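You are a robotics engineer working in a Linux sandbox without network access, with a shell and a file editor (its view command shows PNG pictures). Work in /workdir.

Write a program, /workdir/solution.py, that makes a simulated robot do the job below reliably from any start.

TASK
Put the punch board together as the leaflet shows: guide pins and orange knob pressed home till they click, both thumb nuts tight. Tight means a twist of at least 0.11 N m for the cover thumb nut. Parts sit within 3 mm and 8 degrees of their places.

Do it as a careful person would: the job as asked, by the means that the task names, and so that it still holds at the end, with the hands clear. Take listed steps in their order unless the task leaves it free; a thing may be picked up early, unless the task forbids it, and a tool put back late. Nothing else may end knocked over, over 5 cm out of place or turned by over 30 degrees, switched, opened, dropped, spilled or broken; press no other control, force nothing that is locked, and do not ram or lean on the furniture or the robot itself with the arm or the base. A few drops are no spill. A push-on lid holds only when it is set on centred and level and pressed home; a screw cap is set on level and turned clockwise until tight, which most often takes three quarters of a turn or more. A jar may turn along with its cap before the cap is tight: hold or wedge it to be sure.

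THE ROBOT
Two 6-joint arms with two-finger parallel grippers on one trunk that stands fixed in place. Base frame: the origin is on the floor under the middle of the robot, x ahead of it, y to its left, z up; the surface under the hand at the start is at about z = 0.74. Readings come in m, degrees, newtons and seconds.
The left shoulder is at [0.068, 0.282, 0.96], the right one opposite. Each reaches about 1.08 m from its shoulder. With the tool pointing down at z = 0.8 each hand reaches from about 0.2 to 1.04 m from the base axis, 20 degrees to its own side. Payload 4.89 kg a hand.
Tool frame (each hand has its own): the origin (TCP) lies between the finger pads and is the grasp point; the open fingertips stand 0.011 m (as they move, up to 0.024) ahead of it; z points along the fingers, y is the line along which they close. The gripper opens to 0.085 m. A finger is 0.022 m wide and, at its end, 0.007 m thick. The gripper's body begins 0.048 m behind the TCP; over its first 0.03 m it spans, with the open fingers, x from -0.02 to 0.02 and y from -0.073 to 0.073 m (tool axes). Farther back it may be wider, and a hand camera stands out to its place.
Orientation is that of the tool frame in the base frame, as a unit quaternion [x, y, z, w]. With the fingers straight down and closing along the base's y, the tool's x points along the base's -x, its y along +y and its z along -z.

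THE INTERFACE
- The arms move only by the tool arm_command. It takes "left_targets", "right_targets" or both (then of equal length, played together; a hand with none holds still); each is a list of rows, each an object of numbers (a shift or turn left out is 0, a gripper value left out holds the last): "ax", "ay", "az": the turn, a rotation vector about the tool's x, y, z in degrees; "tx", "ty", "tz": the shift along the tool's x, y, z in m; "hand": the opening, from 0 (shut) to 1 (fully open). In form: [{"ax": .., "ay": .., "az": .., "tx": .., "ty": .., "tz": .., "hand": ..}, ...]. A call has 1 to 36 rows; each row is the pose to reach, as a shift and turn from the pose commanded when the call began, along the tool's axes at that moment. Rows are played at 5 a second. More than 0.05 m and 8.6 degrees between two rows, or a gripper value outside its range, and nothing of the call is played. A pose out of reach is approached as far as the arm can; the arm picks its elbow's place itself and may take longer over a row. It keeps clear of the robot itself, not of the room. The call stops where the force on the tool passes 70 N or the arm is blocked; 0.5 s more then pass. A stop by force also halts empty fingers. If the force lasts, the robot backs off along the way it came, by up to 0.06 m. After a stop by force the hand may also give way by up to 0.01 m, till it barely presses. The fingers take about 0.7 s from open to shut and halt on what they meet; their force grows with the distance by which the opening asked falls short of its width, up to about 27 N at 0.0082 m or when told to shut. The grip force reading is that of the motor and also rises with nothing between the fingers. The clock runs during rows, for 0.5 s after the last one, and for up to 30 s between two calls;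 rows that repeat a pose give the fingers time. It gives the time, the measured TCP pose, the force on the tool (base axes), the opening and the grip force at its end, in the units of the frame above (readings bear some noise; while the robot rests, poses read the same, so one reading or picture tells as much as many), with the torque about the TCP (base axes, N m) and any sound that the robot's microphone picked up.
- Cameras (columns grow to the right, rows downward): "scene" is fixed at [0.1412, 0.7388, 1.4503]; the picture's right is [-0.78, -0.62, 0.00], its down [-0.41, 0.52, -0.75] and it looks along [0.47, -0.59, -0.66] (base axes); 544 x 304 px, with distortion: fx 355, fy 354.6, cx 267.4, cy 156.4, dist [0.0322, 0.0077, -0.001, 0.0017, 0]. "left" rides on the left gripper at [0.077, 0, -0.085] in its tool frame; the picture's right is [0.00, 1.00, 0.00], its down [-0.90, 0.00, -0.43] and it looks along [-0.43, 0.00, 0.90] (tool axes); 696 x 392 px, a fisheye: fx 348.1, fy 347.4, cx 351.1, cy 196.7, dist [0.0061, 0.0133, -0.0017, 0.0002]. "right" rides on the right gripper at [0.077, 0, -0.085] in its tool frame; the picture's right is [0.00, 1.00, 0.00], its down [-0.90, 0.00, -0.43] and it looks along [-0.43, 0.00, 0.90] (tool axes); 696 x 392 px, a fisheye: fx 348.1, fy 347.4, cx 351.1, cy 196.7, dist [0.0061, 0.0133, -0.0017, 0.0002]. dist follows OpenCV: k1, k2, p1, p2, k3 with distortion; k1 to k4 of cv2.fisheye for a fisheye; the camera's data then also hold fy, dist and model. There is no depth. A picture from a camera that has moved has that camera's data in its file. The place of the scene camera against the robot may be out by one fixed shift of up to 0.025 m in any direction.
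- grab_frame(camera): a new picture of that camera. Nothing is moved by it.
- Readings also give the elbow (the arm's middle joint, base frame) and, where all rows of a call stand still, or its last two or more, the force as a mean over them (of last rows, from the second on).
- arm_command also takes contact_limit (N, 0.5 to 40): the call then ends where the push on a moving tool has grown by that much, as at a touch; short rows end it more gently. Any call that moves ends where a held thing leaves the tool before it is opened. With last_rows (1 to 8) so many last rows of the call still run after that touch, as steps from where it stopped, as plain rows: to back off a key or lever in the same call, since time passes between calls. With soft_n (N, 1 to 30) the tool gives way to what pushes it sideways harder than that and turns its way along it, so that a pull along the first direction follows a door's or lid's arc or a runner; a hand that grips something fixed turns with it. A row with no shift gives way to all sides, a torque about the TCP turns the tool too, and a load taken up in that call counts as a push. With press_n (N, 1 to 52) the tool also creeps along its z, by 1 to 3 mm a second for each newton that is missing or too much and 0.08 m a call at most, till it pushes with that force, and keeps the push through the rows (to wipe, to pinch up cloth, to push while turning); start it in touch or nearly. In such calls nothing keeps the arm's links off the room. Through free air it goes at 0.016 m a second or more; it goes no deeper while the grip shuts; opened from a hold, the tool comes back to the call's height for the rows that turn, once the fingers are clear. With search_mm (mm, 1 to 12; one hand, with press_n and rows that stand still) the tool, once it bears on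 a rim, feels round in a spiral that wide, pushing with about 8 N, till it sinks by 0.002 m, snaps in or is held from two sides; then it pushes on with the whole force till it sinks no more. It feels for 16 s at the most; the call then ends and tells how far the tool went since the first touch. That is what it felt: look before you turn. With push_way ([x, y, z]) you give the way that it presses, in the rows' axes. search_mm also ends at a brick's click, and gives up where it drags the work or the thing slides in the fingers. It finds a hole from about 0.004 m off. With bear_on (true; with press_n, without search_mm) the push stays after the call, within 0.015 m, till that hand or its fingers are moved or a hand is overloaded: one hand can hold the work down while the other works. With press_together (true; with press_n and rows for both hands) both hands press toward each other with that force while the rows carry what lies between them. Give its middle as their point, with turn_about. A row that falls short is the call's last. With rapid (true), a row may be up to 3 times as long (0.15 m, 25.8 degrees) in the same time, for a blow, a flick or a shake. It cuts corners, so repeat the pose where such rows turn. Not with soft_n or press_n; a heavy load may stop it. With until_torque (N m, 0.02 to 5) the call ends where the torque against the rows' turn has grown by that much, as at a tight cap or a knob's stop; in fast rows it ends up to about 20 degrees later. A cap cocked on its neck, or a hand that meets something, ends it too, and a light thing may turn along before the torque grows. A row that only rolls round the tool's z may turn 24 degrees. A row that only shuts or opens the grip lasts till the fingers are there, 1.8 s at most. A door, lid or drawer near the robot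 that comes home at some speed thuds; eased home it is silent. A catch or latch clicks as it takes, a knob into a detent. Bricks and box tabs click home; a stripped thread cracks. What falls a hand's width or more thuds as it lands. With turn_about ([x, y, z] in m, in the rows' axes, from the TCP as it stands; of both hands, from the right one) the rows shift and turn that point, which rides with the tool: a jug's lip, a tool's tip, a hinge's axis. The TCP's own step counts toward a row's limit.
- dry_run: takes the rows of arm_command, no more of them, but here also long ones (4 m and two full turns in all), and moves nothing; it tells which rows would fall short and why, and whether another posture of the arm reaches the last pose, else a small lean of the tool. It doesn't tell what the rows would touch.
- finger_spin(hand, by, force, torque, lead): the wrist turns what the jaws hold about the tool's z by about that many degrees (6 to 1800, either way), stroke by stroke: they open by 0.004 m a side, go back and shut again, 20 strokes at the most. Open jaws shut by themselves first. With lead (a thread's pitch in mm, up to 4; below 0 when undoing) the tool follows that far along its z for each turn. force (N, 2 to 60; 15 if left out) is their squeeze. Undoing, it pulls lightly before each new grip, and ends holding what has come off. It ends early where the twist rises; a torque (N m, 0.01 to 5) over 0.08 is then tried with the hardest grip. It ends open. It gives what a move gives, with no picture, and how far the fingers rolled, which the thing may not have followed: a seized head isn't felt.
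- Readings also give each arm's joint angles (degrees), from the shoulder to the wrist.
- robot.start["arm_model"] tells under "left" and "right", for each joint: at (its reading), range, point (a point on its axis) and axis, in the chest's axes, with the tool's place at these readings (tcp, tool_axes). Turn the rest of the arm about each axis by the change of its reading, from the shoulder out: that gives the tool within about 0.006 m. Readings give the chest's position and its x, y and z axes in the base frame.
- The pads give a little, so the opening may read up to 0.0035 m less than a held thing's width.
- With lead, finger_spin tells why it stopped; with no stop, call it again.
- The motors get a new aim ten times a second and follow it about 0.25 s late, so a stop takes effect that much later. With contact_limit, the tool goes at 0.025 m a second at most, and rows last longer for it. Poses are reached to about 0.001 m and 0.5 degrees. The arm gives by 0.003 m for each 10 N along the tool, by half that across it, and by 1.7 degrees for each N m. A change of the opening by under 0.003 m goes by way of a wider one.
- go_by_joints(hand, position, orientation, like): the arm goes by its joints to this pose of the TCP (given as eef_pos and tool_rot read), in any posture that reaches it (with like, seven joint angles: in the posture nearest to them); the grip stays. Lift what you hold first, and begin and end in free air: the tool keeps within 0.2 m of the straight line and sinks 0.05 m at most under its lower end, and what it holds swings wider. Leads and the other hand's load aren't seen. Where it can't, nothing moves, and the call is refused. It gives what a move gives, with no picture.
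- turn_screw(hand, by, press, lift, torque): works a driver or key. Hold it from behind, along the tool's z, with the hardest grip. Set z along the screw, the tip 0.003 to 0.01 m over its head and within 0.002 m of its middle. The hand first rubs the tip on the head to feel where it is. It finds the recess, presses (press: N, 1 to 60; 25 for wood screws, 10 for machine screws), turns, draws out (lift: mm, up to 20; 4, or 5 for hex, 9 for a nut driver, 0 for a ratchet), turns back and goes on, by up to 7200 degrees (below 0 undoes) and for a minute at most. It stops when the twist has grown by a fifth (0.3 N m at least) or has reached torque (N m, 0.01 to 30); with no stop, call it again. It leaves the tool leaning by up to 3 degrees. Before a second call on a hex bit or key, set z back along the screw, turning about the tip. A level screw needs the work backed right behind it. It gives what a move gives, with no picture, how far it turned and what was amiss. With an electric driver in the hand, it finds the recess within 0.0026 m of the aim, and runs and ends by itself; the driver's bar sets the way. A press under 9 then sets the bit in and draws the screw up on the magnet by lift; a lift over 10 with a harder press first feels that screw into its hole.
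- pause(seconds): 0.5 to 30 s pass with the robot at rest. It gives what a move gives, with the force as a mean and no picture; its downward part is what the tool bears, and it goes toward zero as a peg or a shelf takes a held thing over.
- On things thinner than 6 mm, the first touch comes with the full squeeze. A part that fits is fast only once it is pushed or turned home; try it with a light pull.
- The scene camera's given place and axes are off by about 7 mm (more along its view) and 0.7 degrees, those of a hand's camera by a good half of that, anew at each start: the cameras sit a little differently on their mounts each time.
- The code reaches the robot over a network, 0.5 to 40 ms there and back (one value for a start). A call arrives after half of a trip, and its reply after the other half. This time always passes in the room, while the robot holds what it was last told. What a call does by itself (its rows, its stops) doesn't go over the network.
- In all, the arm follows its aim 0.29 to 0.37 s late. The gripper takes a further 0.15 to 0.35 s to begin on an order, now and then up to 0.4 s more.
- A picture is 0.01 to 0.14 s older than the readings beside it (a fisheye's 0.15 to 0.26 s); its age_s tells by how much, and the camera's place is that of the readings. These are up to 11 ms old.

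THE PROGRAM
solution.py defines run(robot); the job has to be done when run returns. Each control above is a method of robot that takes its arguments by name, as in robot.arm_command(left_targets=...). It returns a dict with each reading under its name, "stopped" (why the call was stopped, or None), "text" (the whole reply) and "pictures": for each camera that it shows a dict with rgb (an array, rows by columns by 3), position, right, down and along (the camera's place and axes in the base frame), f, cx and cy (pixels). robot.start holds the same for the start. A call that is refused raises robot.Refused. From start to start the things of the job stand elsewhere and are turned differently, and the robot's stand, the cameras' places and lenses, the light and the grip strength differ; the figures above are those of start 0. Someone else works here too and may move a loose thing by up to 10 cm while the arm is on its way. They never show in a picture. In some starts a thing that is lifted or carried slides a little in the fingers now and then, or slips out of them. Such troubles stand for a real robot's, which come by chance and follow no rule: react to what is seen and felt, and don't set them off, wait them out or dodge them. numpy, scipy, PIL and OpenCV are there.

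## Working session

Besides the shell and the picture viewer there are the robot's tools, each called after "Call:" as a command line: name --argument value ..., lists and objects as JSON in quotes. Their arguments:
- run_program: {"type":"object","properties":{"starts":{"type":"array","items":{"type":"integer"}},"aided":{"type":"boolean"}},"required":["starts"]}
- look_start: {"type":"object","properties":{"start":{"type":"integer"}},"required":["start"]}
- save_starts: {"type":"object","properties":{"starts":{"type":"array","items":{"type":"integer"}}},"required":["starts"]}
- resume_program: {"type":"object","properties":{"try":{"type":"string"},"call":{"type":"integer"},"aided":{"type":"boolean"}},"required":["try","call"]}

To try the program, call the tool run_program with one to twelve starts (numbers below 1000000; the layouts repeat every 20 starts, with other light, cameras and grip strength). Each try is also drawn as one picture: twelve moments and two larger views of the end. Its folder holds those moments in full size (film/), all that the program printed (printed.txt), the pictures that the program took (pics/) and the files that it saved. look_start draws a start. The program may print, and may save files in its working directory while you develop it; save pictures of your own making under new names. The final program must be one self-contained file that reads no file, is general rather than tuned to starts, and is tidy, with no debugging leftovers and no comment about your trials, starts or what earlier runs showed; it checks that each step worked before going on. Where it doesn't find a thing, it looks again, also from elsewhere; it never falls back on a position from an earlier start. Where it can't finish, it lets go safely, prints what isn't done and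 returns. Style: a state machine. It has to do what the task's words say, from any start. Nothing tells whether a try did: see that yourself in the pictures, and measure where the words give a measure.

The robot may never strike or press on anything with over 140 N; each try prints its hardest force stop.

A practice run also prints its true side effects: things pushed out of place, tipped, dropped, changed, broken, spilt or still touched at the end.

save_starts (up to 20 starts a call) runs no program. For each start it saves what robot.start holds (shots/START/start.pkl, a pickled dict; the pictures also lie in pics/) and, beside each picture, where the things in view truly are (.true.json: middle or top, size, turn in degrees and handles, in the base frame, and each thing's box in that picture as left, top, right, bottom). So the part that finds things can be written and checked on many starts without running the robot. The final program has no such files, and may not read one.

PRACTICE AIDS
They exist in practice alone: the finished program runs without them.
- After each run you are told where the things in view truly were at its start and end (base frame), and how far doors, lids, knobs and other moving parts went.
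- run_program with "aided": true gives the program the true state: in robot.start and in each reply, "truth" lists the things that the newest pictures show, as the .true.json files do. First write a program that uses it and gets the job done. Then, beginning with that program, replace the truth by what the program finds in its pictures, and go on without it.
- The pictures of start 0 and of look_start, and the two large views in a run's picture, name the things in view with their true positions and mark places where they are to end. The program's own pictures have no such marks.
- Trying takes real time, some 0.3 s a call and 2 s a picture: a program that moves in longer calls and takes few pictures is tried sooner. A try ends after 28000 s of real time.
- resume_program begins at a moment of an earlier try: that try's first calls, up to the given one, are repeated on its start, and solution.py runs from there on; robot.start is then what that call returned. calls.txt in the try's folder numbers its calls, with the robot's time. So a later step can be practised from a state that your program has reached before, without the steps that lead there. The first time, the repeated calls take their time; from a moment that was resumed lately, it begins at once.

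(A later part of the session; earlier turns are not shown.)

```bash
cd /workdir && cat src/f_cell.py src/g_find.py
```

```text
# ---------------------------------------------------------------- moving about the table

CRUISE = TABLE + 170


class Cell:
    """The two arms, and what is known of the things on the table."""

    def __init__(self, robot):
        self.robot = robot
        self.arms = [Arm(robot, "left"), Arm(robot, "right")]
        self.base = Thing("base", base_shape())
        self.leaflet = Thing("leaflet", leaflet_shape())
        self.boards = [Thing("board with the pins", board_shape(PIN_STANDS)),
                       Thing("board with the stylus", board_shape([STYLUS_STAND], [PUNCH_REST]))]
        self.parts = leaflet_parts()
        self.held = None

    def things(self, *but):
        everything = [self.base, self.leaflet, *self.boards, *self.parts]
        return [thing for thing in everything if thing.pose is not None and thing not in (self.held, *but)]

    def terrain(self, part, margin=0):
        """The terrain without the part."""
        return Terrain(self.things(part, self.leaflet), margin)

    def bodies(self, arm, tool, width):
        """The shapes and poses of the hand and of what it holds."""
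        hand = [(hand_shape(round(width)), tool)]
        return hand + [(self.held.shape, tool @ self.held.in_hand)] if arm.holding else hand

    def clearances(self, arm, tool, width, *but):
        """How much room the hand, the wrist and what the hand holds have towards each solid near them."""
        room, joints = [], arm.posture(tool)[3]
        for shape, pose in self.bodies(arm, tool, width):
            room.append([apply(pose, shape.skin)[:, 2].min() - TABLE])
            for thing in self.things(*but):
                there = inv(pose) @ thing.pose
                if shape.distances(apply(there, [thing.shape.middle])).min() < thing.shape.radius + 40:
                    room.append(thing.shape.distances(apply(inv(there), shape.skin)).min(0))
                    room.append(shape.distances(apply(there, thing.shape.skin)).min(0))
        room.append([thing.shape.distances(apply(inv(thing.pose), joints)).min() - 70 for thing in self.things(*but)])
        return np.concatenate(room)

    def travel(self, arm, goal, width=None):
        """Takes the hand to a pose in free air, over and round what is in the way. The other arm makes room."""
        for other in self.arms:
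            if other is not arm and goal is not arm.home and gap(other.tool, other.home)[0] > 20:
                self.travel(other, other.home)

        def above(pose, farthest=np.inf):
            x, y, z = pose[:3, 3]
            return arm.drawn_in(placed(pose, (min(x, farthest), y, max(z, CRUISE))))

        def room(route):
            widest = max(arm.width, width or 0)
            return min(min(self.clearances(arm, pose, widest).min(), 30 if arm.reaches(pose, -4) else 5)
                       for pose in arm.path(route, 25)[2:])

        routes = [[goal], [above(arm.aim), above(goal), goal],
                  [above(arm.aim), above(arm.aim, 650), above(goal, 650), above(goal), goal]]
        routes = [[b for a, b in zip([arm.aim] + route, route) if b is goal or gap(a, b)[0] > 1 < gap(b, goal)[0]]
                  for route in routes]
        route = next((route for route in routes if room(route) > 25), None) or max(routes, key=room)
        arm.move(*route, step=24 if arm.holding else 42, rest=2, width=width)

    def low_route(self, arm, goal, bow, terrain):
        """Poses close above the terrain on a line, bowed to one side, that ends over the goal. Gives its cost too."""
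        poses = np.array([arm.aim, *arm.path([placed(goal, (*goal[:2, 3], arm.aim[2, 3]))], 13)])
        count = np.arange(len(poses))
        aside = bow * np.cross(UP, (goal - arm.aim)[:3, 3])
        poses[:, :3, 3] += np.outer(np.sin(np.pi * count / count[-1]), aside)
        skin = np.vstack([apply(pose, shape.skin) for shape, pose in self.bodies(arm, np.eye(4), arm.width)])
        lowest = np.array([pose[2, 3] + 11 - terrain.clearance(apply(pose, skin)) for pose in poses])
        lowest[[0, -1]] = np.maximum(lowest[[0, -1]], (arm.aim[2, 3], goal[2, 3]))
        poses[:, 2, 3] = (lowest - 14 * np.maximum(np.abs(count - count[:, None]) - 0.5, 0)).max(1)
        outwards = min(poses[[0, -1], 0, 3]) - poses[:, 0, 3].min()
        beyond = sum(not arm.reaches(pose, -4) for pose in poses)
        return (poses[:, 2, 3].mean() + 10 * abs(bow) + 0.3 * outwards + 20 * beyond), poses

    def convey(self, arm, goal):
        """Takes what the hand holds to a pose over the goal, slowly and low, so that it can't fall far."""
        terrain = self.terrain(self.held, 12)
        routes = [self.low_route(arm, goal, bow, terrain) for bow in (0, 0.12, -0.12, 0.25, -0.25, 0.4, -0.4)]
        for _, poses in sorted(routes, key=lambda route: route[0]):
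            route = [arm.drawn_in(pose) for pose in poses]
            log('   route', len(route), np.array([p[2, 3] for p in route[::3]]).round(), min(self.clearances(arm, pose, arm.width).min() for pose in route))  #DEV
            if all(self.clearances(arm, pose, arm.width).min() > 6 for pose in route):
                arm.move(route[0], step=8, rest=0)
                return arm.move(*route[1:], step=16, rest=2)
        return self.travel(arm, arm.drawn_in(shift(z=40) @ goal))

    def look(self, arm, target, distance, yaw, pitch=0.0, roll=0.0):
        """A view of the target; yaw counts from the arm's own way to it. The hand leans as its reach demands."""
        frame = shift(*target) @ turn(z=heading(target - arm.shoulder))
        for farther, lean in product((0, 40, 90, 150), (0, 6, -6, 12, -12, 18, -20, 24, 32, 40)):
            tool = frame @ turn(y=-lean) @ viewpoint(np.zeros(3), distance + farther, yaw, pitch, roll)
            width = None if arm.holding else 85
            if arm.reaches(tool, 15) and self.clearances(arm, tool, width or arm.width).min() > 28:
                self.travel(arm, tool, width)
                return [arm.view()]
        return []

    def nearer_arm(self, point):
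        return min(self.arms, key=lambda arm: np.linalg.norm(point - arm.shoulder))

    def look_over(self, target, distance, yaw=0.0, arm=None):
        """Two views of the target, from either side."""
        arm = arm or self.nearer_arm(target)
        return [view for roll in (22, -22) for view in self.look(arm, target, distance, yaw, 0, roll)]

    def sweep(self, offset):
        """Views of all the table within reach; each offset gives other viewpoints."""
        views = []
        for arm in self.arms:
            stops = [(610 - 0.4 * offset, -20), (760 - 0.4 * offset, -15), (885, 10)]
            for y in (490 + offset, 280 + offset, 80 + offset):
                for x, pitch in stops:
                    self.travel(arm, arm.drawn_in(shift(x, y * arm.sign, TABLE + 195) @ turn(y=-pitch) @ DOWN), 85)
                    views.append(arm.view())
                stops.reverse()
        return views


# ---------------------------------------------------------------- finding things

LEVEL = (5, 5, 0.01, 0.01, 0.01, 5)
LOOSE = (5, 5, 5, 12, 12, 12)
NEAR = (4, 2.5, 1.5)
GLIMPSED, SEEN = 0.41, 0.48


def best_views(views, point, count):
    """The views that show a point from nearest and most from above."""
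    showing = [view for view in views if view.shows(view.project(point), 15)]
    return sorted(showing, key=lambda view: np.square(view.eye - point).sum() / (view.eye - point)[2])[:count]


def tint(shape, pose, views):
    """A shape's colour against the table's: the logs of red / green, of green / blue and of the brightness."""
    inside = apply(pose, np.vstack([k * c + (1 - k) * c.mean(0) for c in shape.corners for k in (0.35, 0.7)]))
    colours = [np.zeros(3)]
    for view in views:
        pixels = view.project(inside)
        colours.append(np.log((sample(view.rgb, pixels[None])[0][view.shows(pixels)] + 8) / (view.grey + 8)))
    red, green, blue = np.vstack(colours).mean(0)
    return np.array([red - green, green - blue, green])


class Finder(Cell):
    """Finds the things in views of the table."""

    def guess_base(self, views):
        return Relief(views, (400, -400), (1100, 400), 3).search(self.base.shape, UPRIGHT, 3)

    def follow_base(self, views):
        """Moves the base and what is built on it to where the views show it. Tells whether they do."""
        hiding = [part for part in self.parts if part.pose is not None]
        views = best_views(views, self.base.middle, 6) or views
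        pose, score = fit(self.base.shape, self.base.pose, views, LEVEL, others=hiding)
        if score < 0.66:
            anew = best_fit(self.base.shape, self.guess_base(views), views, LEVEL, others=hiding)
            pose, score = anew if anew[1] > score + 0.1 else (pose, score)
        log('base', pose, score)  #DEV
        if score > SEEN:
            self.move_base(pose)
        return score > SEEN

    def move_base(self, pose):
        for part in self.parts:
            if part.done:
                part.pose = pose @ inv(self.base.pose) @ part.pose
        self.base.pose = pose

    def find_leaflet(self, views):
        shape, (x, y) = self.leaflet.shape, self.base.pose[:2, 3]
        relief, fits = Relief(views, (x + 80, y - 300), (x + 400, y + 300), 4), [(None, 0.3)]
        for guess in relief.search(shape, shift(z=5) @ turn(z=-90) @ turn(x=60), 3, 80):
            near = best_views(views, guess[:3, 3], 6)
            pose = fit(shape, guess, near, LEVEL)[0]
            fits.append(best_fit(shape, [pose @ shift(x=x) for x in range(-96, 97, 8)], near, LEVEL, (8, 4, 2)))
        self.leaflet.pose = max(fits, key=lambda f: f[1])[0]
        log('leaflet', *max(fits, key=lambda f: f[1]))  #DEV

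    def find_boards(self, views):
        guesses = Relief(views, (400, -700), (1100, 700), 4).search(board_shape(), UPRIGHT, 3, 180)
        for board in self.boards:
            fits = [best_fit(board.shape, (pose, pose @ turn(z=180)), best_views(views, pose[:3, 3], 6), LEVEL)
                    for pose in guesses]
            log(board.name, *[x for f in fits for x in f])  #DEV
            board.pose = max([(board.pose, 0.55), *fits], key=lambda f: f[1])[0]

    def mask_known(self, views, *but):
        """Marks the leaflet and the edges of the other known things in the views."""
        known = self.things(self.leaflet, *but)
        for view in views:
            for thing in known:
                trace, stroke = Trace(view, thing.shape, thing.pose, known), thing.shape.stroke
                view.explain(apply(thing.pose, trace.points), stroke * trace.tangents @ thing.pose[:3, :3].T)
            if self.leaflet.pose is not None:
                view.mask(self.leaflet.shape, self.leaflet.pose, 1)
        return views

    def lies_free(self, part, pose, terrain):
        """Whether the part could lie there: on something, and not within something."""
        middle, skin = apply(pose, [part.shape.middle]), apply(pose, part.shape.skin)
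        larger = [thing for thing in self.things(part) if thing.shape.radius >= part.shape.radius or not thing.done]
        return (skin[:, 2].min() > TABLE - 7 and terrain.clearance(skin) < 12 and
                all(thing.shape.distances(apply(inv(thing.pose), middle)).min() > 1.5 for thing in larger))

    def around(self, part, point, distance=90):
        """The things that may hide a part."""
        return [thing for thing in self.things(part, self.leaflet)
                if thing.shape.distances(apply(inv(thing.pose), [point])).min() < distance]

    def credit(self, part, pose, score, views):
        """A fit's score; less if the part hardly shows, lies sunk in something or is of another colour."""
        colour, others = tint(part.shape, pose, views), self.around(part, apply(pose, part.shape.middle), 40)
        shown = sum(Trace(view, part.shape, pose, others).share for view in views) / max(1, 0.45 * len(views))
        sunk = max([0] + [-1 - thing.shape.distances(apply(inv(thing.pose) @ pose, part.shape.skin)).min()
                          for thing in others if abs(pose[2, 2]) < 0.96])
        log('   rec', part.name, pose, score, colour, shown, sunk, part.doubts(pose))  #DEV
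        if np.all((part.tints[0] < colour) & (colour < part.tints[1])):
            return score * min(1, shown) - 0.03 * sunk - 0.06 * part.doubts(pose)
        return 0.0

    def recognise(self, part, pose, views):
        """The pose near this one that fits the views best, and how far it can be believed."""
        middle = apply(pose, part.shape.middle)
        others = self.around(part, middle, 40)

        def best_of(*guesses):
            return best_fit(part.shape, guesses, views, LOOSE, others=others)

        pose, score = best_of(pose, *(part.turned(pose, by) for by in part.doubles))
        if score > 0.25:
            steps = np.vstack([np.diag([0, 0, 4, 14, 14, 0])[2:5] * way for way in (1, -1)])
            pose, score = best_of(pose, *(about(middle, nudge(step)) @ pose for step in steps))
            pose, score = best_of(pose, *(part.turned(pose, by) for by in part.doubles))
        return pose, self.credit(part, pose, score, views)

    def free_stands(self, part):
        """The poses that the part would have in the stands that are made for it and hold no other."""
        poses = [board.pose @ shift(x, y, 6)
                 for board, stands, kind in zip(self.boards, (PIN_STANDS, [STYLUS_STAND]), (Pin, Stylus))
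                 for x, y, *_ in stands if isinstance(part, kind) and board.pose is not None]
        return [pose for pose in poses if all(gap(pose, other.pose)[0] > 10 for other in self.things(part))]

    def fit_in_stand(self, part, stand, views):
        return fit(part.shape, stand, views, (1, 1, 0.3, 1, 1, 1), NEAR, self.around(part, stand[:3, 3], 40), stand)

    def find_in_stand(self, part, views):
        for stand in self.free_stands(part):
            pose, score = self.fit_in_stand(part, stand, best_views(views, apply(stand, part.shape.middle), 5))
            log('   stand', part.name, pose, score)  #DEV
            if score > 0.3 + 0.1 * part.doubts(pose):
                return pose
        return None

    def find_lying(self, part, views, relief, enough, leaning):
        """The part's best pose anywhere. Less usual ways to lie are tried till the fit is good enough."""
        best, best_score, terrain = None, SEEN, self.terrain(part, 2)
        for rests, count in ((part.rests, 10), (part.fallen, 5), (leaning, 4 if part.round else 1)):
            fits = []
            for rest in rests:
                span = 0 if part.round and rest is UPRIGHT else 360
                guesses = relief.search(part.shape, part.resting(rest), 60, span)
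                for pose in islice((p for p in guesses if self.lies_free(part, shift(z=4) @ p, terrain)), count):
                    near = best_views(views, apply(pose, part.shape.middle), 4)
                    fits.append((*fit(part.shape, pose, near, LOOSE), near))
            for pose, score, near in sorted(fits, key=lambda f: -f[1])[:6]:
                if score > best_score - 0.15:
                    pose, score = self.recognise(part, pose, near)
                    if score > best_score and self.lies_free(part, pose, terrain):
                        best, best_score = pose, score
            if best_score > enough:
                break
        log('found', part.name, best, best_score)  #DEV
        return best

    def find_parts(self, parts, views, low=(0, -780), high=(1180, 780), enough=0.58):
        """Looks for the parts on a patch of the table; most thoroughly for the first of them."""
        for part in parts:
            part.pose = None
        front = min(thing.pose[0, 3] for thing in self.things(self.leaflet, *self.parts)) - 230
        relief = Relief(self.mask_known(views), (max(low[0], front), low[1]), high, 1.5, self.things(self.leaflet))
        for part in parts:
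            part.pose = self.find_in_stand(part, views)
        for part in sorted(parts, key=lambda part: -part.shape.radius):
            if part.pose is None:
                part.pose = self.find_lying(part, views, relief, enough, part.leaning * (part is parts[0]))

    def laid_flat(self, part, pose, views):
        """The best fit among the poses near this one in which the part rests on level ground."""
        middle, small = apply(pose, part.shape.middle), isinstance(part, Spring)
        spun = pose @ turn(z=heading(pose[2, :2]) - 90) if part.round else pose
        ground = np.median(self.terrain(part).under(apply(pose, part.shape.skin)))
        offsets = ((0, 0), (1.8, 0), (-0.9, 1.6), (-0.9, -1.6)) if part.round else ((0, 0),)
        guesses = []
        for rest in part.rests + part.fallen:
            up = spun[:3, :3] @ rest[2, :3]
            up = -up if part.reversible and up[2] < 0 else up
            if small or angle(up, UP) < (60 if part.round else 20):
                flat = about(middle, swing(up, UP)) @ spun
                flat = shift(z=ground - apply(flat, part.shape.skin)[:, 2].min()) @ flat
                yaws = (0,) if rest is UPRIGHT else range(0, 180, 20) if small else (0, 5, -5)
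                guesses += [shift(*by) @ about(middle, turn(z=yaw)) @ flat for by in offsets for yaw in yaws]
        return best_fit(part.shape, guesses, views, LEVEL, NEAR, self.around(part, middle, 40))

    def measure(self, part, views):
        """The part's pose, how well the views show it, and whether it lies flat."""
        pose, score = self.recognise(part, part.pose, views)
        for stand in self.free_stands(part):
            if np.linalg.norm((stand - pose)[:3] @ (*part.shape.middle, 1)) < 4:
                return self.fit_in_stand(part, stand, views)[0], score, True
        fits = [self.laid_flat(part, near, views) for near in (part.pose, pose)]
        flat, flat_score = max(fits, key=lambda f: f[1])
        skin = apply(pose, part.shape.skin)
        level = self.terrain(part, 1).under(skin).max() - self.terrain(part, -1).under(skin).min() < 1
        log('   flat', flat, flat_score, level)  #DEV
        if flat is not None and flat_score > score - (0.2 if level else 0.06):
            return flat, max(score, self.credit(part, flat, flat_score, views)), True
        return pose, score, False
```

```bash
cd /workdir && cat src/h_plan.py
```

```text
# ---------------------------------------------------------------- planning a grasp

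Plan = namedtuple("Plan", "cost arm source hold target slack width opening", defaults=(np.inf,) + (None,) * 7)
LEANS = (0, 4, -4, 9, -9, 15, -15, 22, -22, 30, -30, 38, -38, 45, -45, 52, -52)
ALL_LEANS = tuple(range(-165, 181, 15))


class Planner(Finder):
    """Chooses the arm and the hold that take a part from where it lies to where it is wanted."""

    def __init__(self, robot):
        super().__init__(robot)
        self.tried = []

    def seat_of(self, part):
        return (part.host or self.base).pose @ part.seat

    @staticmethod
    def hold(grip, way, floor, lying, terrain):
        """The tool's pose on a part, as deep as the floor and the terrain under its poses allow, and its weakness."""
        frame, height, width = grip
        tips = way @ shift(z=min(height / 2 + 3, 16))
        corners = [(a, side * (width / 2 + out), 0) for a in (-11, 0, 11) for side in (-1, 1) for out in (2, 13)]
        tips = shift(z=max(0, floor - apply(tips, corners)[:, 2].min())) @ tips
        for pose in lying:
            up = (pose @ tips)[2, :3] * (1, 0, 1)
            tips = tips @ shift(*up * max(0, 1.6 - terrain.clearance(apply(pose @ tips, corners))) / (up @ up + 1e-6))
        touched = apply(inv(tips) @ frame, np.outer(np.arange(-height / 2, height / 2, 0.25), UP))
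        bite = 0.25 * np.sum((np.abs(touched[:, 0]) < 11) & (touched[:, 2] < 0))
        return tips @ shift(z=-fingertips(width)), 25 / bite ** 2 if bite > 2.4 else np.inf

    def strain(self, arm, tool, rise):
        """How awkward it is for the arm to come down to a pose; infinite if it can't. What was tried counts worse."""
        tilt, raised = angle(tool[:3, 2], -UP), shift(z=rise) @ tool
        if tilt > 56 or abs(tool[2, 1]) > 0.66 or not (arm.reaches(tool) and arm.reaches(raised)):
            return np.inf
        stretch, _, roll, _ = arm.posture(raised)
        tried = sum(np.all(np.less(gap(tool, other), (6, 12))) for other in self.tried)
        return (tilt / 30) ** 2 + 4 * tool[2, 1] ** 2 + (roll / 220) ** 2 + max(0, stretch - 795) / 30 + 1.5 * tried

    def squeeze(self, arm, tool, opening, part):
        """How tight it is round the hand on its way down to a pose; infinite if it would touch something."""
        room = np.concatenate([self.clearances(arm, shift(z=z) @ tool, opening, part) for z in (0, 15)])
        return 0.5 * np.exp(-room / 2).sum() if room.min() > 0.7 else np.inf

    def easiest(self, arm, options, opening, part, bound):
        """The best of some options, each a cost, a tool pose and more, once the room round the hand is counted."""
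        best = (bound,)
        for cost, tool, *more in sorted(options, key=lambda option: option[0]):
            if cost >= best[0]:
                break
            cost += self.squeeze(arm, tool, opening, part)
            if cost < best[0]:
                best = (cost, tool, *more)
        return best if len(best) > 1 else None

    def plan(self, part, targets, seated, leans, asides=(0,), plays=(14, 7)):
        """The best way to one of the targets; the hand may lean, stand aside and leave more or less play."""
        best, sources, terrain = Plan(), part.equals(part.pose), self.terrain(part, 1)
        sides = (90,) if part.round else (90, -90)
        for aside, lean, grip, side in product(asides, leans, part.grips, sides):
            way, width = grip.frame @ turn(z=side) @ turn(y=lean) @ DOWN @ shift(x=aside), grip.width
            floor = part.floor - part.slack * (abs(lean) > 25) if seated else -np.inf
            holds = [(source, *self.hold(grip, way, floor, [source] if seated else [targets[0], source], terrain))
                     for source in sources if (source @ way)[2, 2] < -0.55]
            for arm in self.arms:
                picks = [(weakness + self.strain(arm, source @ hold, 20), source @ hold, source, hold)
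                         for source, hold, weakness in holds]
                for play in plays:
                    extra = abs(lean) / 100 * seated + abs(aside) / 10 + 4 / play
                    pick = self.easiest(arm, picks, width + play, part, best.cost - extra)
                    if pick and hand_shape(round(width + 3)).distances(apply(inv(pick[3]), part.shape.skin)).min() > 0.5:
                        cost, _, source, hold = pick
                        puts = []
                        for target, slack in product(targets, {0, part.slack / 2, part.slack} if seated else {0}):
                            tool = shift(z=slack) @ target @ hold
                            puts.append((cost + extra + slack / 6 + self.strain(arm, tool, part.stroke + 5), tool, target, slack))
                        put = self.easiest(arm, puts, width + 8, part, best.cost)
                        if put:
                            best = Plan(put[0], arm, source, hold, *put[2:], width, width + play)
        return best

    def free_spot(self, part):
        """A level place with room for the part, as handy for both arms as there is."""
        middle, radius = np.mean([board.pose[:3, 3] for board in self.boards], 0), round(part.shape.radius)
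        spots = np.array([middle + (x, y, 0) for x in range(-130, 130, 10) for y in range(-420, 421, 10)])
        spots[:, 2] = self.terrain(part, radius + 12).under(spots)
        level = (spots[:, 2] < self.terrain(part, -radius).under(spots) + 1) & (spots[:, 2] < TABLE + 8)
        room = np.min([thing.shape.distances(apply(inv(thing.pose), spots + 5 * UP))[:, int(thing in self.boards):].min(1)
                       for thing in self.things(part)], 0) - radius
        far = np.max([np.linalg.norm((spots - arm.shoulder)[:, :2], axis=1) for arm in self.arms], 0)
        away = np.linalg.norm(spots - part.middle, axis=1)
        return spots[np.argmin(1000 * ~level + 8 * np.maximum(45 - room, 0) + np.maximum(far, 800) + 0.2 * away)]

    def plan_to_seat(self, part):
        return self.plan(part, part.equals(self.seat_of(part)), True, LEANS[:1] if isinstance(part, Nut) else LEANS)

    def plan_to_table(self, part):
        """A plan to lay the part down at a handy spot: the right way up, or else as near to that as can be."""
        ways = sorted((rest for rest in part.rests[1:] + part.fallen if rest[2, 2] < 0.7), key=lambda rest: -rest[2, 2])
        spot = shift(*self.free_spot(part))
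        for asides, plays in (((0,), (14, 7)), ((0, 8, -8, 9.7, -9.7, 15, -15), (9, 4))):
            for rest in (part.rests[0], *ways):
                targets = [spot @ turn(z=yaw) @ part.resting(rest) for yaw in range(0, 360, 30)]
                if part.round and rest is not UPRIGHT:
                    targets = [target @ turn(z=90) for target in targets]
                plan = self.plan(part, targets, False, LEANS if rest[2, 2] > 0.7 else ALL_LEANS, asides, plays)
                if plan.arm:
                    return plan
        return Plan()

    def lanes(self, part):
        """The lanes along which shut fingers can push the part: their cost, the fingertips' pose and their stroke."""
        terrain, skin = self.terrain(part), apply(part.pose, part.shape.skin)
        ground, top = terrain.under(skin).min(), skin[:, 2].max()
        room = cv2.distanceTransform(np.uint8(terrain.heights < ground + 2), cv2.DIST_L2, 5)
        walls = [heading(thing.pose[:3, 0]) for thing in self.around(part, part.middle, 40)]
        if abs(part.pose[2, 1]) > 0.9 and not part.round:       # it stands on its edge, and is best tipped over
            frame = shift(*part.middle[:2], top - 5) @ turn(z=heading(-part.pose[:3, 2]))
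            start = frame @ shift(apply(inv(frame), skin)[:, 0].min() - 14)
            yield -50, start @ turn(z=90), (top - ground + 6) * frame[:3, 0]
        for yaw, quarter, length in product([*range(0, 90, 15), *walls], range(0, 360, 90), (12, 22, 40, 70, 110, 160)):
            frame = shift(*part.middle[:2]) @ turn(z=yaw + quarter)
            if room[terrain.cells(apply(frame, [(x, 0, 0) for x in range(length)]))].min() < 1.5:
                continue
            gain = np.minimum(room[terrain.cells(skin + length * frame[:3, 0])], 22).mean()
            for aside, (spin, deep, wide) in product((0, 6, -6, 9.5, -9.5), ((90, 8, 11), (0, 11, 7.5))):
                start = frame @ shift(apply(inv(frame), skin)[:, 0].min() - deep - 6, aside)
                swept = [(x, y, 0) for x in range(-deep, length + deep + 8, 2) for y in np.linspace(-wide, wide, 5)]
                z = terrain.under(apply(start, swept)).max() + 0.8
                z = max(z, ground + (1.6 if spin else 3.6))
                if z < top - 0.7:
                    cost = abs(length - 40) / 30 + abs(aside) / 3 + 30 / wide + 8 / (top - z) - gain
                    yield cost, shift(z=z) @ start @ turn(z=spin), (length + 6) * frame[:3, 0]

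    def plan_to_shove(self, part):
        """The arm, and the poses between which its shut fingers push the part to where it has more room."""
        best, lanes = Plan(), sorted(self.lanes(part), key=lambda lane: lane[0])
        for (cost, tips, stroke), spin, lean, arm in product(lanes[:60], (0, 180), (0, 12, 25), self.arms):
            start = about(tips[:3, 3], shift(z=lean / 4.5) @ turn(y=-lean)) @ tips @ turn(z=spin) @ DOWN
            poses = [shift(*share * stroke) @ start @ shift(z=-fingertips(0)) for share in np.linspace(0, 1, 7)]
            cost += lean / 2 + 4 * self.strain(arm, poses[0], 20) + self.strain(arm, poses[-1], 20)
            if cost < best.cost and all(self.clearances(arm, pose, 0, part).min() > 0.4 for pose in poses):
                best = Plan(cost, arm, poses[0], target=poses[-1])
        return best.arm, best.source, best.target

    def plan_from_above(self, part, tool, opening, leans):
        """The arm, and the pose turned about the part's axis or leaning a little, that is easiest to come down to."""
        best, pivot = Plan(), apply(part.pose, (0, 0, part.shape.skin[:, 2].max()))
        tools = [about(pivot, turn(z=yaw) @ turn(y=lean)) @ tool for yaw in range(0, 360, 30) for lean in leans]
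        for arm in self.arms:
            options = [(self.strain(arm, tool, 10) + 0.3 * (arm is not part.arm), tool) for tool in tools]
            found = self.easiest(arm, options, opening, part, best.cost)
            if found:
                best = Plan(found[0], arm, target=found[1])
        return best.arm, best.target
```

```bash
cd /workdir && cat src/i_job.py
```

```text
# ---------------------------------------------------------------- the job, as a state machine

TWIST = 0.15
PITCH = 0.8
PATIENCE = {"survey": 4, "search": 8, "locate": 24, "pick": 12, "carry": 24, "insert": 10, "push": 3,
            "shove": 6, "tighten": 12, "loosen": 2, "check": 10, "inspect": 3}


class Stuck(Exception):
    """The job can't go on."""


class Job(Planner):
    """Each state is a method that returns the next state."""

    def __init__(self, robot):
        super().__init__(robot)
        self.part, self.way, self.views = self.parts[0], None, []
        self.visits = Counter()
        self.spin = self.as_seen = self.last_seen = None
        self.troubles = []

    # -------- helpers

    def enter(self, state):
        """Runs a state, unless it has come up too often for this part."""
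        name = state.__name__
        self.visits[name] += 1
        if self.visits[name] > PATIENCE.get(name, 30):
            raise Stuck(f"'{name}' didn't lead on")
        return state()

    def over_seat(self, height):
        """The tool pose that holds the part so far above its seat."""
        return self.seat_of(self.part) @ shift(*self.part.aside, height) @ self.spin @ inv(self.part.in_hand)

    def height(self):
        """How far the held part is above its seat."""
        return self.part.arm.tool[2, 3] - self.over_seat(0)[2, 3]

    def see_hold(self, view, guess):
        """Where the held part seems to be in the hand, and how well the view shows it there."""
        spreads = (0.01, 0.3, 0.01, 0.01, 0.01, 0.01) if self.part.round else (1.5, 0.3, 2, 0.5, 5, 0.5)
        pose, score = fit(self.part.shape, view.tool @ guess, [view], spreads, NEAR,
                          self.around(self.part, view.tool[:3, 3]), view.tool @ shift(z=15))
        return inv(view.tool) @ pose, score

    def follow_slide(self, view):
        """Takes account of how the held part has slid in the fingers, and tells whether the view shows that.

        One view can't tell a round part's tilt; a round part is therefore left to the sense of touch.
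        """
        part, down = self.part, unit(-view.tool[2, :3] * (1, 0, 1))

        def likeliest(*slides):
            sights = [(*self.see_hold(view, shift(*by * down) @ about((0, 0, 15), nudge((x, 0, 0, 0, tilt, 0)))
                                      @ self.as_seen), abs(by) < 1.2 and not tilt) for by, x, tilt in product(*slides)]
            return max(sights, key=lambda sight: sight[1] + 0.07 * sight[2])[:2]

        if part.round:
            seen, score = likeliest(np.arange(-8, 6 + part.shape.radius / 4, 0.5), [0], [0])
        else:
            seen, score = likeliest((0, 3, 6, 10), [0], (0, 12, -12))
            if score < 0.55:
                seen, score = likeliest(range(-6, 28, 4), range(-8, 9, 4), range(-24, 25, 12))
        moved = apply(seen, part.shape.middle) - apply(self.as_seen, part.shape.middle)
        slid = score > 0.33 and (np.linalg.norm(moved) > 1.2 or gap(seen, self.as_seen)[1] > 1 + 35 / part.shape.radius)
        log('slide', slid, moved, turn_of(seen @ inv(self.as_seen)), score, 'w', part.arm.width, 'expect', apply(view.tool @ part.in_hand, part.shape.middle), devtruth(part, view.tool))  #DEV
        if slid:
            part.in_hand, self.as_seen = seen @ inv(self.as_seen) @ part.in_hand, seen
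        part.pose = view.tool @ part.in_hand
        return part.round or score > 0.42

    def centre(self):
        """Brings the held part back over the middle of its seat, so that it neither binds nor leans."""
        self.follow_base([self.part.arm.view()])
        self.part.arm.feel(self.over_seat(self.height() + 0.3), 0.5, 3)

    def let_go(self):
        arm = self.part.arm
        if arm.holding:
            self.part.pose = arm.tool @ self.part.in_hand
        self.held, arm.holding = None, False
        arm.grip(max(self.way.width, arm.width) + 8)

    @staticmethod
    def rise(arm):
        """Takes the hand up and away from the work."""
        arm.move(arm.drawn_in(shift(z=16) @ arm.aim), step=5, rest=0)
        arm.move(arm.drawn_in(shift(z=65) @ arm.aim), step=20, rest=0)

    def on_seat(self, part, views):
        """The part's pose on or near its seat, and how well the views show it there."""
        seat = self.seat_of(part)
        tilt = min(4, part.shape.radius / 7)
        guesses = [seat @ shift(x, y, z) @ turn(x=lean) for z in {0, part.proud / 2, part.proud} for lean in (0, 4)
                   for x, y in ((0, 0), (1.5, 0), (-1.5, 0), (0, 1.5), (0, -1.5))]
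        guesses += [part.turned(seat, by) for by in part.doubles if not part.round]
        return best_fit(part.shape, guesses, views, (1.5, 1.5, 2, tilt, tilt, 2), NEAR, self.around(part, seat[:3, 3]))

    def off_seat(self, part, pose):
        """How far the part's middle is beside and above its place, and by how much the part is turned."""
        seat = self.seat_of(part)
        x, y, z = apply(pose, part.shape.middle) - apply(seat, part.shape.middle)
        turned = angle(pose[:3, 2], seat[:3, 2]) if part.round else gap(pose, seat)[1]
        return np.hypot(x, y), z, min(turned, 180 - turned) if part.reversible else turned

    def sits(self, part, pose, height):
        beside, above, turned = self.off_seat(part, pose)
        return beside < 2.8 and above < height + 2.5 and turned < 7

    # -------- states: finding

    def survey(self):
        """Looks at the whole table."""
        self.views = self.sweep((0, 100, -70, 40)[self.visits["survey"] - 1])
        if self.base.pose is None:
            return self.tune_cameras
        return self.take_stock if self.follow_base(self.views) else self.survey

    def tune_cameras(self):
        """Calibrates both hand cameras on the base."""
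        guesses = self.guess_base(self.views)
        if not guesses:
            return self.survey
        self.base.pose = guesses[0]
        self.find_leaflet(self.views)
        for arm in reversed(self.arms):
            own = [view for view in self.views if view.side == arm.side]
            for stance in ((300, 0, -12), (250, 0, 0, 22), (240, -70), (270, -130),
                           (250, 0, 20), (250, 0, 0, -22), (270, 70), (240, 130)):
                own += self.look(arm, apply(self.base.pose, (0, 15, 10)), *stance)
            showing = [view for view in own if Trace(view, self.base.shape, self.base.pose).share > 0.5]
            pose, mount, score = calibrate(self.base.shape, self.base.pose, showing, arm.mount)
            log(arm.side, len(showing), pose, mount, score)  #DEV
            if score < 0.55:
                self.base.pose = None
                return self.survey
            self.base.pose, arm.mount = pose, mount
            for view in own:
                view.correct(mount)
            self.views = [view for view in self.views if view.side != arm.side] + own
        self.find_leaflet(self.views)
        return self.take_stock

    def take_stock(self):
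        """Finds the boards and the loose parts."""
        self.find_boards(self.views)
        self.find_parts([part for part in self.parts if not part.done], self.views)
        missing = any(thing.pose is None for thing in (self.part, *self.boards))
        return self.survey if missing else self.locate

    def search(self):
        """Looks round the place where the part was last seen."""
        part, centre, yaw = self.part, shift(*self.last_seen[:2], TABLE), 50 * self.visits["search"]
        arm = self.nearer_arm(self.last_seen)
        part.pose, self.views = None, self.look(arm, centre[:3, 3], 220, 0)
        for way in range(yaw, yaw + 360, 72):
            self.views += self.look(arm, apply(centre @ turn(z=way), (85, 0, 0)), 220, 0)
        if np.linalg.norm(self.last_seen - self.base.middle) < 200:
            self.follow_base(self.views)
        self.find_parts([part], self.views, self.last_seen[:2] - 200, self.last_seen[:2] + 200, 0.7)
        if part.pose is not None:
            return self.locate
        by_seat = np.linalg.norm((self.last_seen - self.seat_of(part)[:3, 3])[:2]) < 20
        return self.check if by_seat and self.visits["search"] % 2 else self.survey

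    def locate(self):
        """Measures the part's pose from near by, and from more sides if it is small or doesn't lie flat."""
        part, views = self.part, []
        if part.pose is None:
            return self.survey
        self.last_seen = part.middle
        for yaw in ((0, 80), (40, -50), (-80, 15))[(self.visits["locate"] - 1) % 3]:
            views += self.mask_known(self.look_over(part.middle, 175 + 0.6 * part.shape.radius, yaw), part)
            pose, score, flat = self.measure(part, views)
            if score < 0.3 or flat and score > 0.55 and not isinstance(part, Spring):
                break
        if score < GLIMPSED:
            part.not_at.append(part.middle)
            return self.search
        part.pose = part.faced(pose, views)
        log('located', part.pose, part.middle, flat, devtruth(part, part.pose))  #DEV
        return self.check if self.sits(part, part.pose, part.proud) and self.visits["check"] < 4 else self.pick

    # -------- states: moving a part

    def pick(self):
        """Plans the grasp, makes sure that the part is still there, and brings the open fingers round it."""
        part, way = self.part, self.plan_to_seat(self.part)
        self.spin = way.arm and inv(self.seat_of(part)) @ way.target
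        if way.cost > 6:
            staged = self.plan_to_table(part)
            if staged.cost + 3 + 5 * self.visits["lay_down"] < way.cost:
                way, self.spin = staged, None
        if not way.arm:
            return self.shove
        self.way, part.arm, arm, tool = way, way.arm, way.arm, way.source @ way.hold
        self.tried.append(tool)
        log('plan', self.spin is not None, way.cost, arm.side, 'hold', way.hold, 'pick', tool, 'put', way.target @ way.hold, way.opening, way.slack)  #DEV

        up = unit(tool[2, :3] * (1, 0, 1))
        clear = apply(part.pose, part.shape.skin)[:, 2].max() + 8 - apply(tool, (0, 0, 24))[2]
        self.travel(arm, arm.drawn_in(shift(z=45) @ tool @ shift(*up * clear)), way.opening)
        arm.move(arm.drawn_in(tool @ shift(*up * clear)), step=12, rest=2)
        pose, score = fit(part.shape, part.pose, [arm.view()], (1, 1, 0.3, 1, 1, 2), NEAR, self.around(part, part.middle))
        log('hover', pose, score, gap(pose, part.pose)[0])  #DEV
        if score < 0.28 or gap(pose, part.pose)[0] > 2:
            self.rise(arm)
            return self.locate
        if arm.feel(tool, 3) and gap(tool, arm.tool)[0] > 2.5:
            self.rise(arm)
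            return self.survey if self.visits["pick"] % 3 == 0 else self.locate
        if isinstance(part, Pin) and abs(part.pose[2, 2]) < 0.5:
            arm.feel(tool @ shift(*up * -3), 0.7, 2)
        log('down', inv(tool) @ arm.tool, arm.force)  #DEV
        return self.grasp

    def shove(self):
        """Pushes a part into the open with the shut fingers, if they can't get round it where it lies."""
        arm, start, end = self.plan_to_shove(self.part)
        if not arm:
            return self.locate
        log('shove', arm.side, start, end)  #DEV
        self.tried.append(start)
        self.travel(arm, arm.drawn_in(shift(z=60) @ start), 0)
        if not arm.feel(shift(z=12) @ start, 5) and not arm.feel(start, 1, 2):
            arm.feel(end, 2, 3)
            self.last_seen = self.part.middle + (arm.tool - start)[:3, 3]
        log('shoved', arm.tool, arm.force)  #DEV
        self.rise(arm)
        return self.search

    def grasp(self):
        """Shuts the fingers, checks the width of what they hold, and lifts it."""
        part, way, arm = self.part, self.way, self.way.arm
        arm.grip(way.width - 11)
        log('gripped', arm.width, arm.force)  #DEV
        if abs(arm.width - way.width + 0.5) > min(3, 1.5 + way.width / 20):
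            part.not_at += [part.middle] * int(arm.width < arm.opening + 2.5)
            arm.grip(way.opening)
            self.rise(arm)
            return self.locate
        x, _, z = (inv(arm.tool) @ way.source)[:3, 3]
        part.in_hand = placed(inv(way.hold), (x, inv(way.hold)[1, 3], z))
        self.held, arm.holding, arm.clicked = part, True, False
        self.as_seen = part.in_hand if part.round else self.see_hold(arm.view(), part.in_hand)[0]
        if arm.feel(arm.aim @ shift(*unit(arm.tool[2, :3] * (1, 0, 1)) * 13), 3, 12):
            self.let_go()
            self.rise(arm)
            return self.locate
        return self.lay_down if self.spin is None else self.carry

    def lay_down(self):
        """Sets the part down where it can be taken anew."""
        part, arm = self.part, self.part.arm
        self.convey(arm, shift(z=16) @ self.way.target @ inv(part.in_hand))
        self.follow_slide(arm.view())
        tool = self.way.target @ inv(part.in_hand)
        if not arm.feel(shift(z=7) @ tool, 5):
            arm.feel(shift(z=-24) @ tool, 1, 2)
        log('laid', (arm.tool - tool)[:3, 3], arm.force)  #DEV
        self.let_go()
        self.rise(arm)
        return self.finish if self.troubles else self.locate

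    def carry(self):
        """Brings the part over its seat, and looks whether the part and the base are still where they were."""
        part, arm = self.part, self.part.arm
        self.convey(arm, self.over_seat(max(part.stroke + 12, TABLE + 40 - self.seat_of(part)[2, 3])))
        view = arm.view()
        if not self.follow_slide(view):
            part.in_hand = shift(*-20 * arm.tool[2, :3]) @ part.in_hand
            return self.put_aside
        if not self.follow_base([view]) and not self.follow_base(self.look_over(self.base.middle, 320, 0, arm)):
            return self.put_aside
        tool, nut = self.over_seat(self.way.slack), isinstance(part, Nut)
        if not arm.reaches(tool, -25 if nut else -3):
            return self.put_aside
        astray = gap(arm.tool, arm.drawn_in(placed(tool, (*tool[:2, 3], arm.tool[2, 3]))))[0] > 8
        return self.carry if astray else self.insert

    def put_aside(self):
        """Chooses a place on the table for a part that can't go on its seat as it is held."""
        part, arm = self.part, self.part.arm
        spot, back = shift(*self.free_spot(part)), inv(part.in_hand)
        options = [(10 * rank + min(99, self.strain(arm, target @ back, 30)), target)
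                   for rank, rest in enumerate(part.rests + part.fallen) for yaw in range(0, 360, 30)
                   for target in part.equals(spot @ turn(z=yaw) @ part.resting(rest))]
        self.way = self.way._replace(target=min(options, key=lambda option: option[0])[1])
        return self.lay_down

    def insert(self):
        """Lowers the part by touch. If it catches on the way, the hand feels round for the way in."""
        part, arm, slack = self.part, self.part.arm, self.way.slack
        deep_enough = max(part.proud, part.slack / 2, slack) + 1.8
        if not arm.feel(self.over_seat(part.stroke + 6), 5):
            if not arm.feel(self.over_seat(max(part.stroke - 5, slack)), 1):
                arm.feel(self.over_seat(slack or -3), 1.5)
        log('home', self.height(), (arm.tool - self.over_seat(0))[:2, 3], arm.force)  #DEV
        if self.height() > deep_enough:
            self.follow_slide(arm.view())
            arm.feel(self.over_seat(min(slack or -3, self.height())), 1, 6)
            log('again', self.height(), (arm.tool - self.over_seat(0))[:2, 3], arm.force)  #DEV
        if self.height() > deep_enough:
            arm.press(9 if part.snaps else 7, search_mm=4 + 2 * (self.visits["insert"] % 3 == 2))
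            if part.wobbly:
                self.centre()
                arm.feel(self.over_seat(min(slack or -3, self.height())), 1)
            elif self.height() > slack:
                arm.feel(shift(z=-4) @ arm.aim, 1)
            log('searched', self.height(), (arm.tool - self.over_seat(0))[:2, 3], arm.force)  #DEV
        if self.height() > deep_enough + (3 if isinstance(part, Knob) else 0.7) and not arm.clicked:
            return self.withdraw
        if part.snaps:
            return self.snap
        return {Nut: self.tighten, Cover: self.settle}.get(type(part), self.release)

    def withdraw(self):
        """Lifts a part that didn't go in, to try again; every third time with a new hold."""
        part, arm = self.part, self.part.arm
        arm.move(arm.drawn_in(shift(z=part.stroke + 8 - self.height()) @ arm.aim), step=4)
        return self.carry if self.visits["withdraw"] % 3 else self.put_aside

    def settle(self):
        """Slides the cover forward against the studs, since the punch's stem hangs forward of its hole.

        If no hand could stand upright over a stud, the base is first drawn a little nearer by the cover.
        """
        arm = self.part.arm
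        tools = [self.seat_of(nut) @ shift(z=75) @ DOWN for nut in self.parts if isinstance(nut, Nut)]
        pull = max((min(((other.drawn_in(tool) - tool)[:3, 3] for other in self.arms), key=np.linalg.norm)
                    for tool in tools), key=np.linalg.norm)
        if pull.any():
            pull = unit(pull) * min(np.linalg.norm(pull) + 4, 38)
            log('pull', pull)  #DEV
            arm.feel(shift(*pull + 2 * unit(pull)) @ arm.aim, 2, 20)
            self.move_base(shift(*pull) @ self.base.pose)
            self.centre()
        arm.feel(shift(*-1.7 * self.base.pose[:3, 1]) @ arm.aim, 0.5, 8)
        return self.release

    def release(self):
        self.let_go()
        self.rise(self.part.arm)
        return self.check

    # -------- states: making a part fast

    def snap(self):
        """Presses the held part home, with no more force than the fingers' hold bears."""
        part, arm = self.part, self.part.arm
        for force in (12, 15):
            if not arm.clicked:
                arm.press(force)
                log('snap', self.height(), (arm.tool - self.over_seat(0))[:2, 3], arm.force, arm.clicked)  #DEV
        part.clicked = arm.clicked
        if part.clicked and part.wobbly:
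            part.aside = (0, 0)
            self.centre()
        if not part.clicked and self.visits["snap"] % 2:
            self.follow_slide(arm.view())
            if self.height() > 2:
                return self.withdraw
        return self.release

    def come_down(self, tool, opening, leans):
        """Brings a hand from above to just short of a pose at the part, or of one that is as good."""
        arm, tool = self.plan_from_above(self.part, tool, opening, leans)
        if not arm:
            raise Stuck("no hand has room there")
        self.part.arm, arm.clicked = arm, False
        self.travel(arm, arm.drawn_in(shift(z=60) @ tool), opening)
        arm.feel(shift(z=6) @ tool, 5)
        return arm, tool

    def push(self):
        """Presses with a shut finger on top of a part that hasn't clicked yet."""
        part = self.part
        top = shift(*apply(part.pose, (0, 0, part.shape.skin[:, 2].max())))
        arm, tool = self.come_down(top @ DOWN @ shift(0, 3.5 * isinstance(part, Pin), -fingertips(0)), 0, (0, -8, -18))
        arm.feel(shift(z=-8) @ tool, 1, 3)
        log('touch', (arm.tool - tool)[:3, 3], arm.tool[:3, 3])  #DEV
        for force in (16, 24, 32, 40):
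            if not arm.clicked:
                arm.press(force)
        part.fast, part.clicked = True, arm.clicked
        self.rise(arm)
        return self.check

    def tighten(self):
        """Spins the nut down its stud till it bears the twist."""
        part, arm = self.part, self.part.arm
        self.held, arm.holding, part.pose = None, False, self.seat_of(part)
        reply = arm.note(self.robot.finger_spin(hand=arm.side, by=1080, force=15, torque=TWIST, lead=PITCH))
        log('spin', self.height(), (arm.tool - self.over_seat(0))[:2, 3], reply['stopped'], reply.get('fingers rolled'), reply.get('strokes'))  #DEV
        part.fast = "torque asked for" in str(reply["stopped"])
        if not part.fast and self.visits["tighten"] % 4:
            x, y, z = apply(part.pose, (0, 0, fingertips(22) + 4))
            upright = swing(arm.tool[:3, 2], -UP) @ arm.tool
            arm.feel(placed(upright, (x, y, max(z, arm.tool[2, 3]))), 2)
            return self.tighten
        self.rise(arm)
        return self.check

    def loosen(self):
        """Turns a nut back that hasn't run down its stud, so that it can start afresh."""
        middle = shift(*self.seat_of(self.part)[:2, 3], self.part.pose[2, 3] + fingertips(22) + 4)
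        arm, tool = self.come_down(middle @ DOWN, 32, (0,))
        arm.feel(tool, 2)
        arm.note(self.robot.finger_spin(hand=arm.side, by=-180, force=30, lead=-PITCH))
        return self.tighten

    # -------- states: checking and ending

    def check(self):
        """Looks whether the part sits on its seat, if need be from other sides too."""
        part, views = self.part, []
        part.pose = self.seat_of(part)
        self.last_seen = part.middle
        for yaw in ((0, 80), (-70, 40))[(self.visits["check"] - 1) % 2]:
            views += self.look_over((part.middle + apply(self.base.pose, (0, 40, 30))) / 2, 200, yaw, part.arm)
            self.follow_base(views)
            pose, score = self.on_seat(part, views)
            log('   seat', part.name, inv(self.base.pose) @ pose, score, np.array(self.off_seat(part, pose)), part.fast, devtruth(part, pose))  #DEV
            if score > (0.35 if part.fast else 0.46) and self.sits(part, part.faced(pose, views), part.proud):
                part.pose = pose
                break
        else:
            part.fast = False
            if not part.clicked:
                return self.search
        if part.proud and not part.clicked and not (part.fast and self.sits(part, pose, 0)):
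            return self.push if part.snaps else self.loosen
        part.done, self.views = True, views
        return self.next_part

    def next_part(self):
        """Turns to the next part, and measures what it goes on. The knob must meet both the hole and the stem."""
        self.visits, self.tried = Counter(inspect=self.visits["inspect"]), []
        if all(part.done for part in self.parts):
            return self.inspect
        self.part = next(part for part in self.parts if not part.done)
        host = self.part.host
        if host:
            guesses = (self.on_seat(host, self.views)[0], self.seat_of(host))
            host.pose = best_fit(host.shape, guesses, self.views, LEVEL, NEAR, self.around(host, host.middle))[0]
            log('   host', host.name, inv(self.base.pose) @ host.pose, devtruth(host, host.pose))  #DEV
        if isinstance(self.part, Knob):
            ends = [apply(self.on_seat(part, self.views)[0], part.knob_at) for part in self.parts if part.knob_at]
            self.part.aside = apply(inv(self.seat_of(self.part)), ends).mean(0)[:2]
            log('   stem, hole', *apply(inv(self.seat_of(self.part)), ends))  #DEV
        return self.locate

    def recover(self):
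        """The part has slipped out of the hand."""
        self.part.pose = self.part.arm.tool @ self.part.in_hand
        self.held, self.part.arm.holding, self.last_seen = None, False, self.part.middle
        self.part.clicked = self.part.arm.clicked
        self.rise(self.part.arm)
        return self.check if self.off_seat(self.part, self.part.pose)[0] < 6 else self.search

    def inspect(self):
        """Looks whether all that shows of the finished board is still in its place."""
        middle = apply(self.base.pose, (0, 50, 30))
        self.views = [view for yaw in (-45, 45) for view in self.look_over(middle, 270, yaw)]
        self.follow_base(self.views)
        for part in self.parts:
            if isinstance(part, (Fence, Cover, Stylus)):
                pose, score = self.on_seat(part, self.views)
                part.done = score > 0.3 and self.off_seat(part, pose)[0] < 4
                log('   final', part.name, score, np.array(self.off_seat(part, pose)))  #DEV
        return self.finish if all(part.done for part in self.parts) else self.next_part

    def give_up(self):
        """Sets down what the hand still holds; if that goes wrong too, opens the hand where it is."""
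        if self.held and len(self.troubles) == 1:
            return self.put_aside
        if self.held:
            self.let_go()
        return self.finish if len(self.troubles) < 3 else None

    def finish(self):
        """Takes the hands clear."""
        for arm in self.arms:
            self.travel(arm, arm.home, 85)


def run(robot):
    robot = devwrap(robot)  #DEV
    cv2.setNumThreads(1)
    job = Job(robot)
    state = job.survey
    state = devresume(job, state)  #DEV
    while state:
        devstate(job, state)  #DEV
        try:
            state = job.enter(state)
        except Dropped:
            print(f"The {job.part.name} slipped out of the hand.")
            state = job.recover
        except (Stuck, robot.Refused) as trouble:
            job.troubles.append(f"{job.part.name}: {trouble}")
            state = job.give_up
        except Exception: devsave(job); raise  #DEV
    devsave(job)  #DEV
    missing = [part.name for part in job.parts if not part.done]
    print(f"Not done: {', '.join(missing)} ({job.troubles[0]})." if missing else "The punch board is put together.")
```

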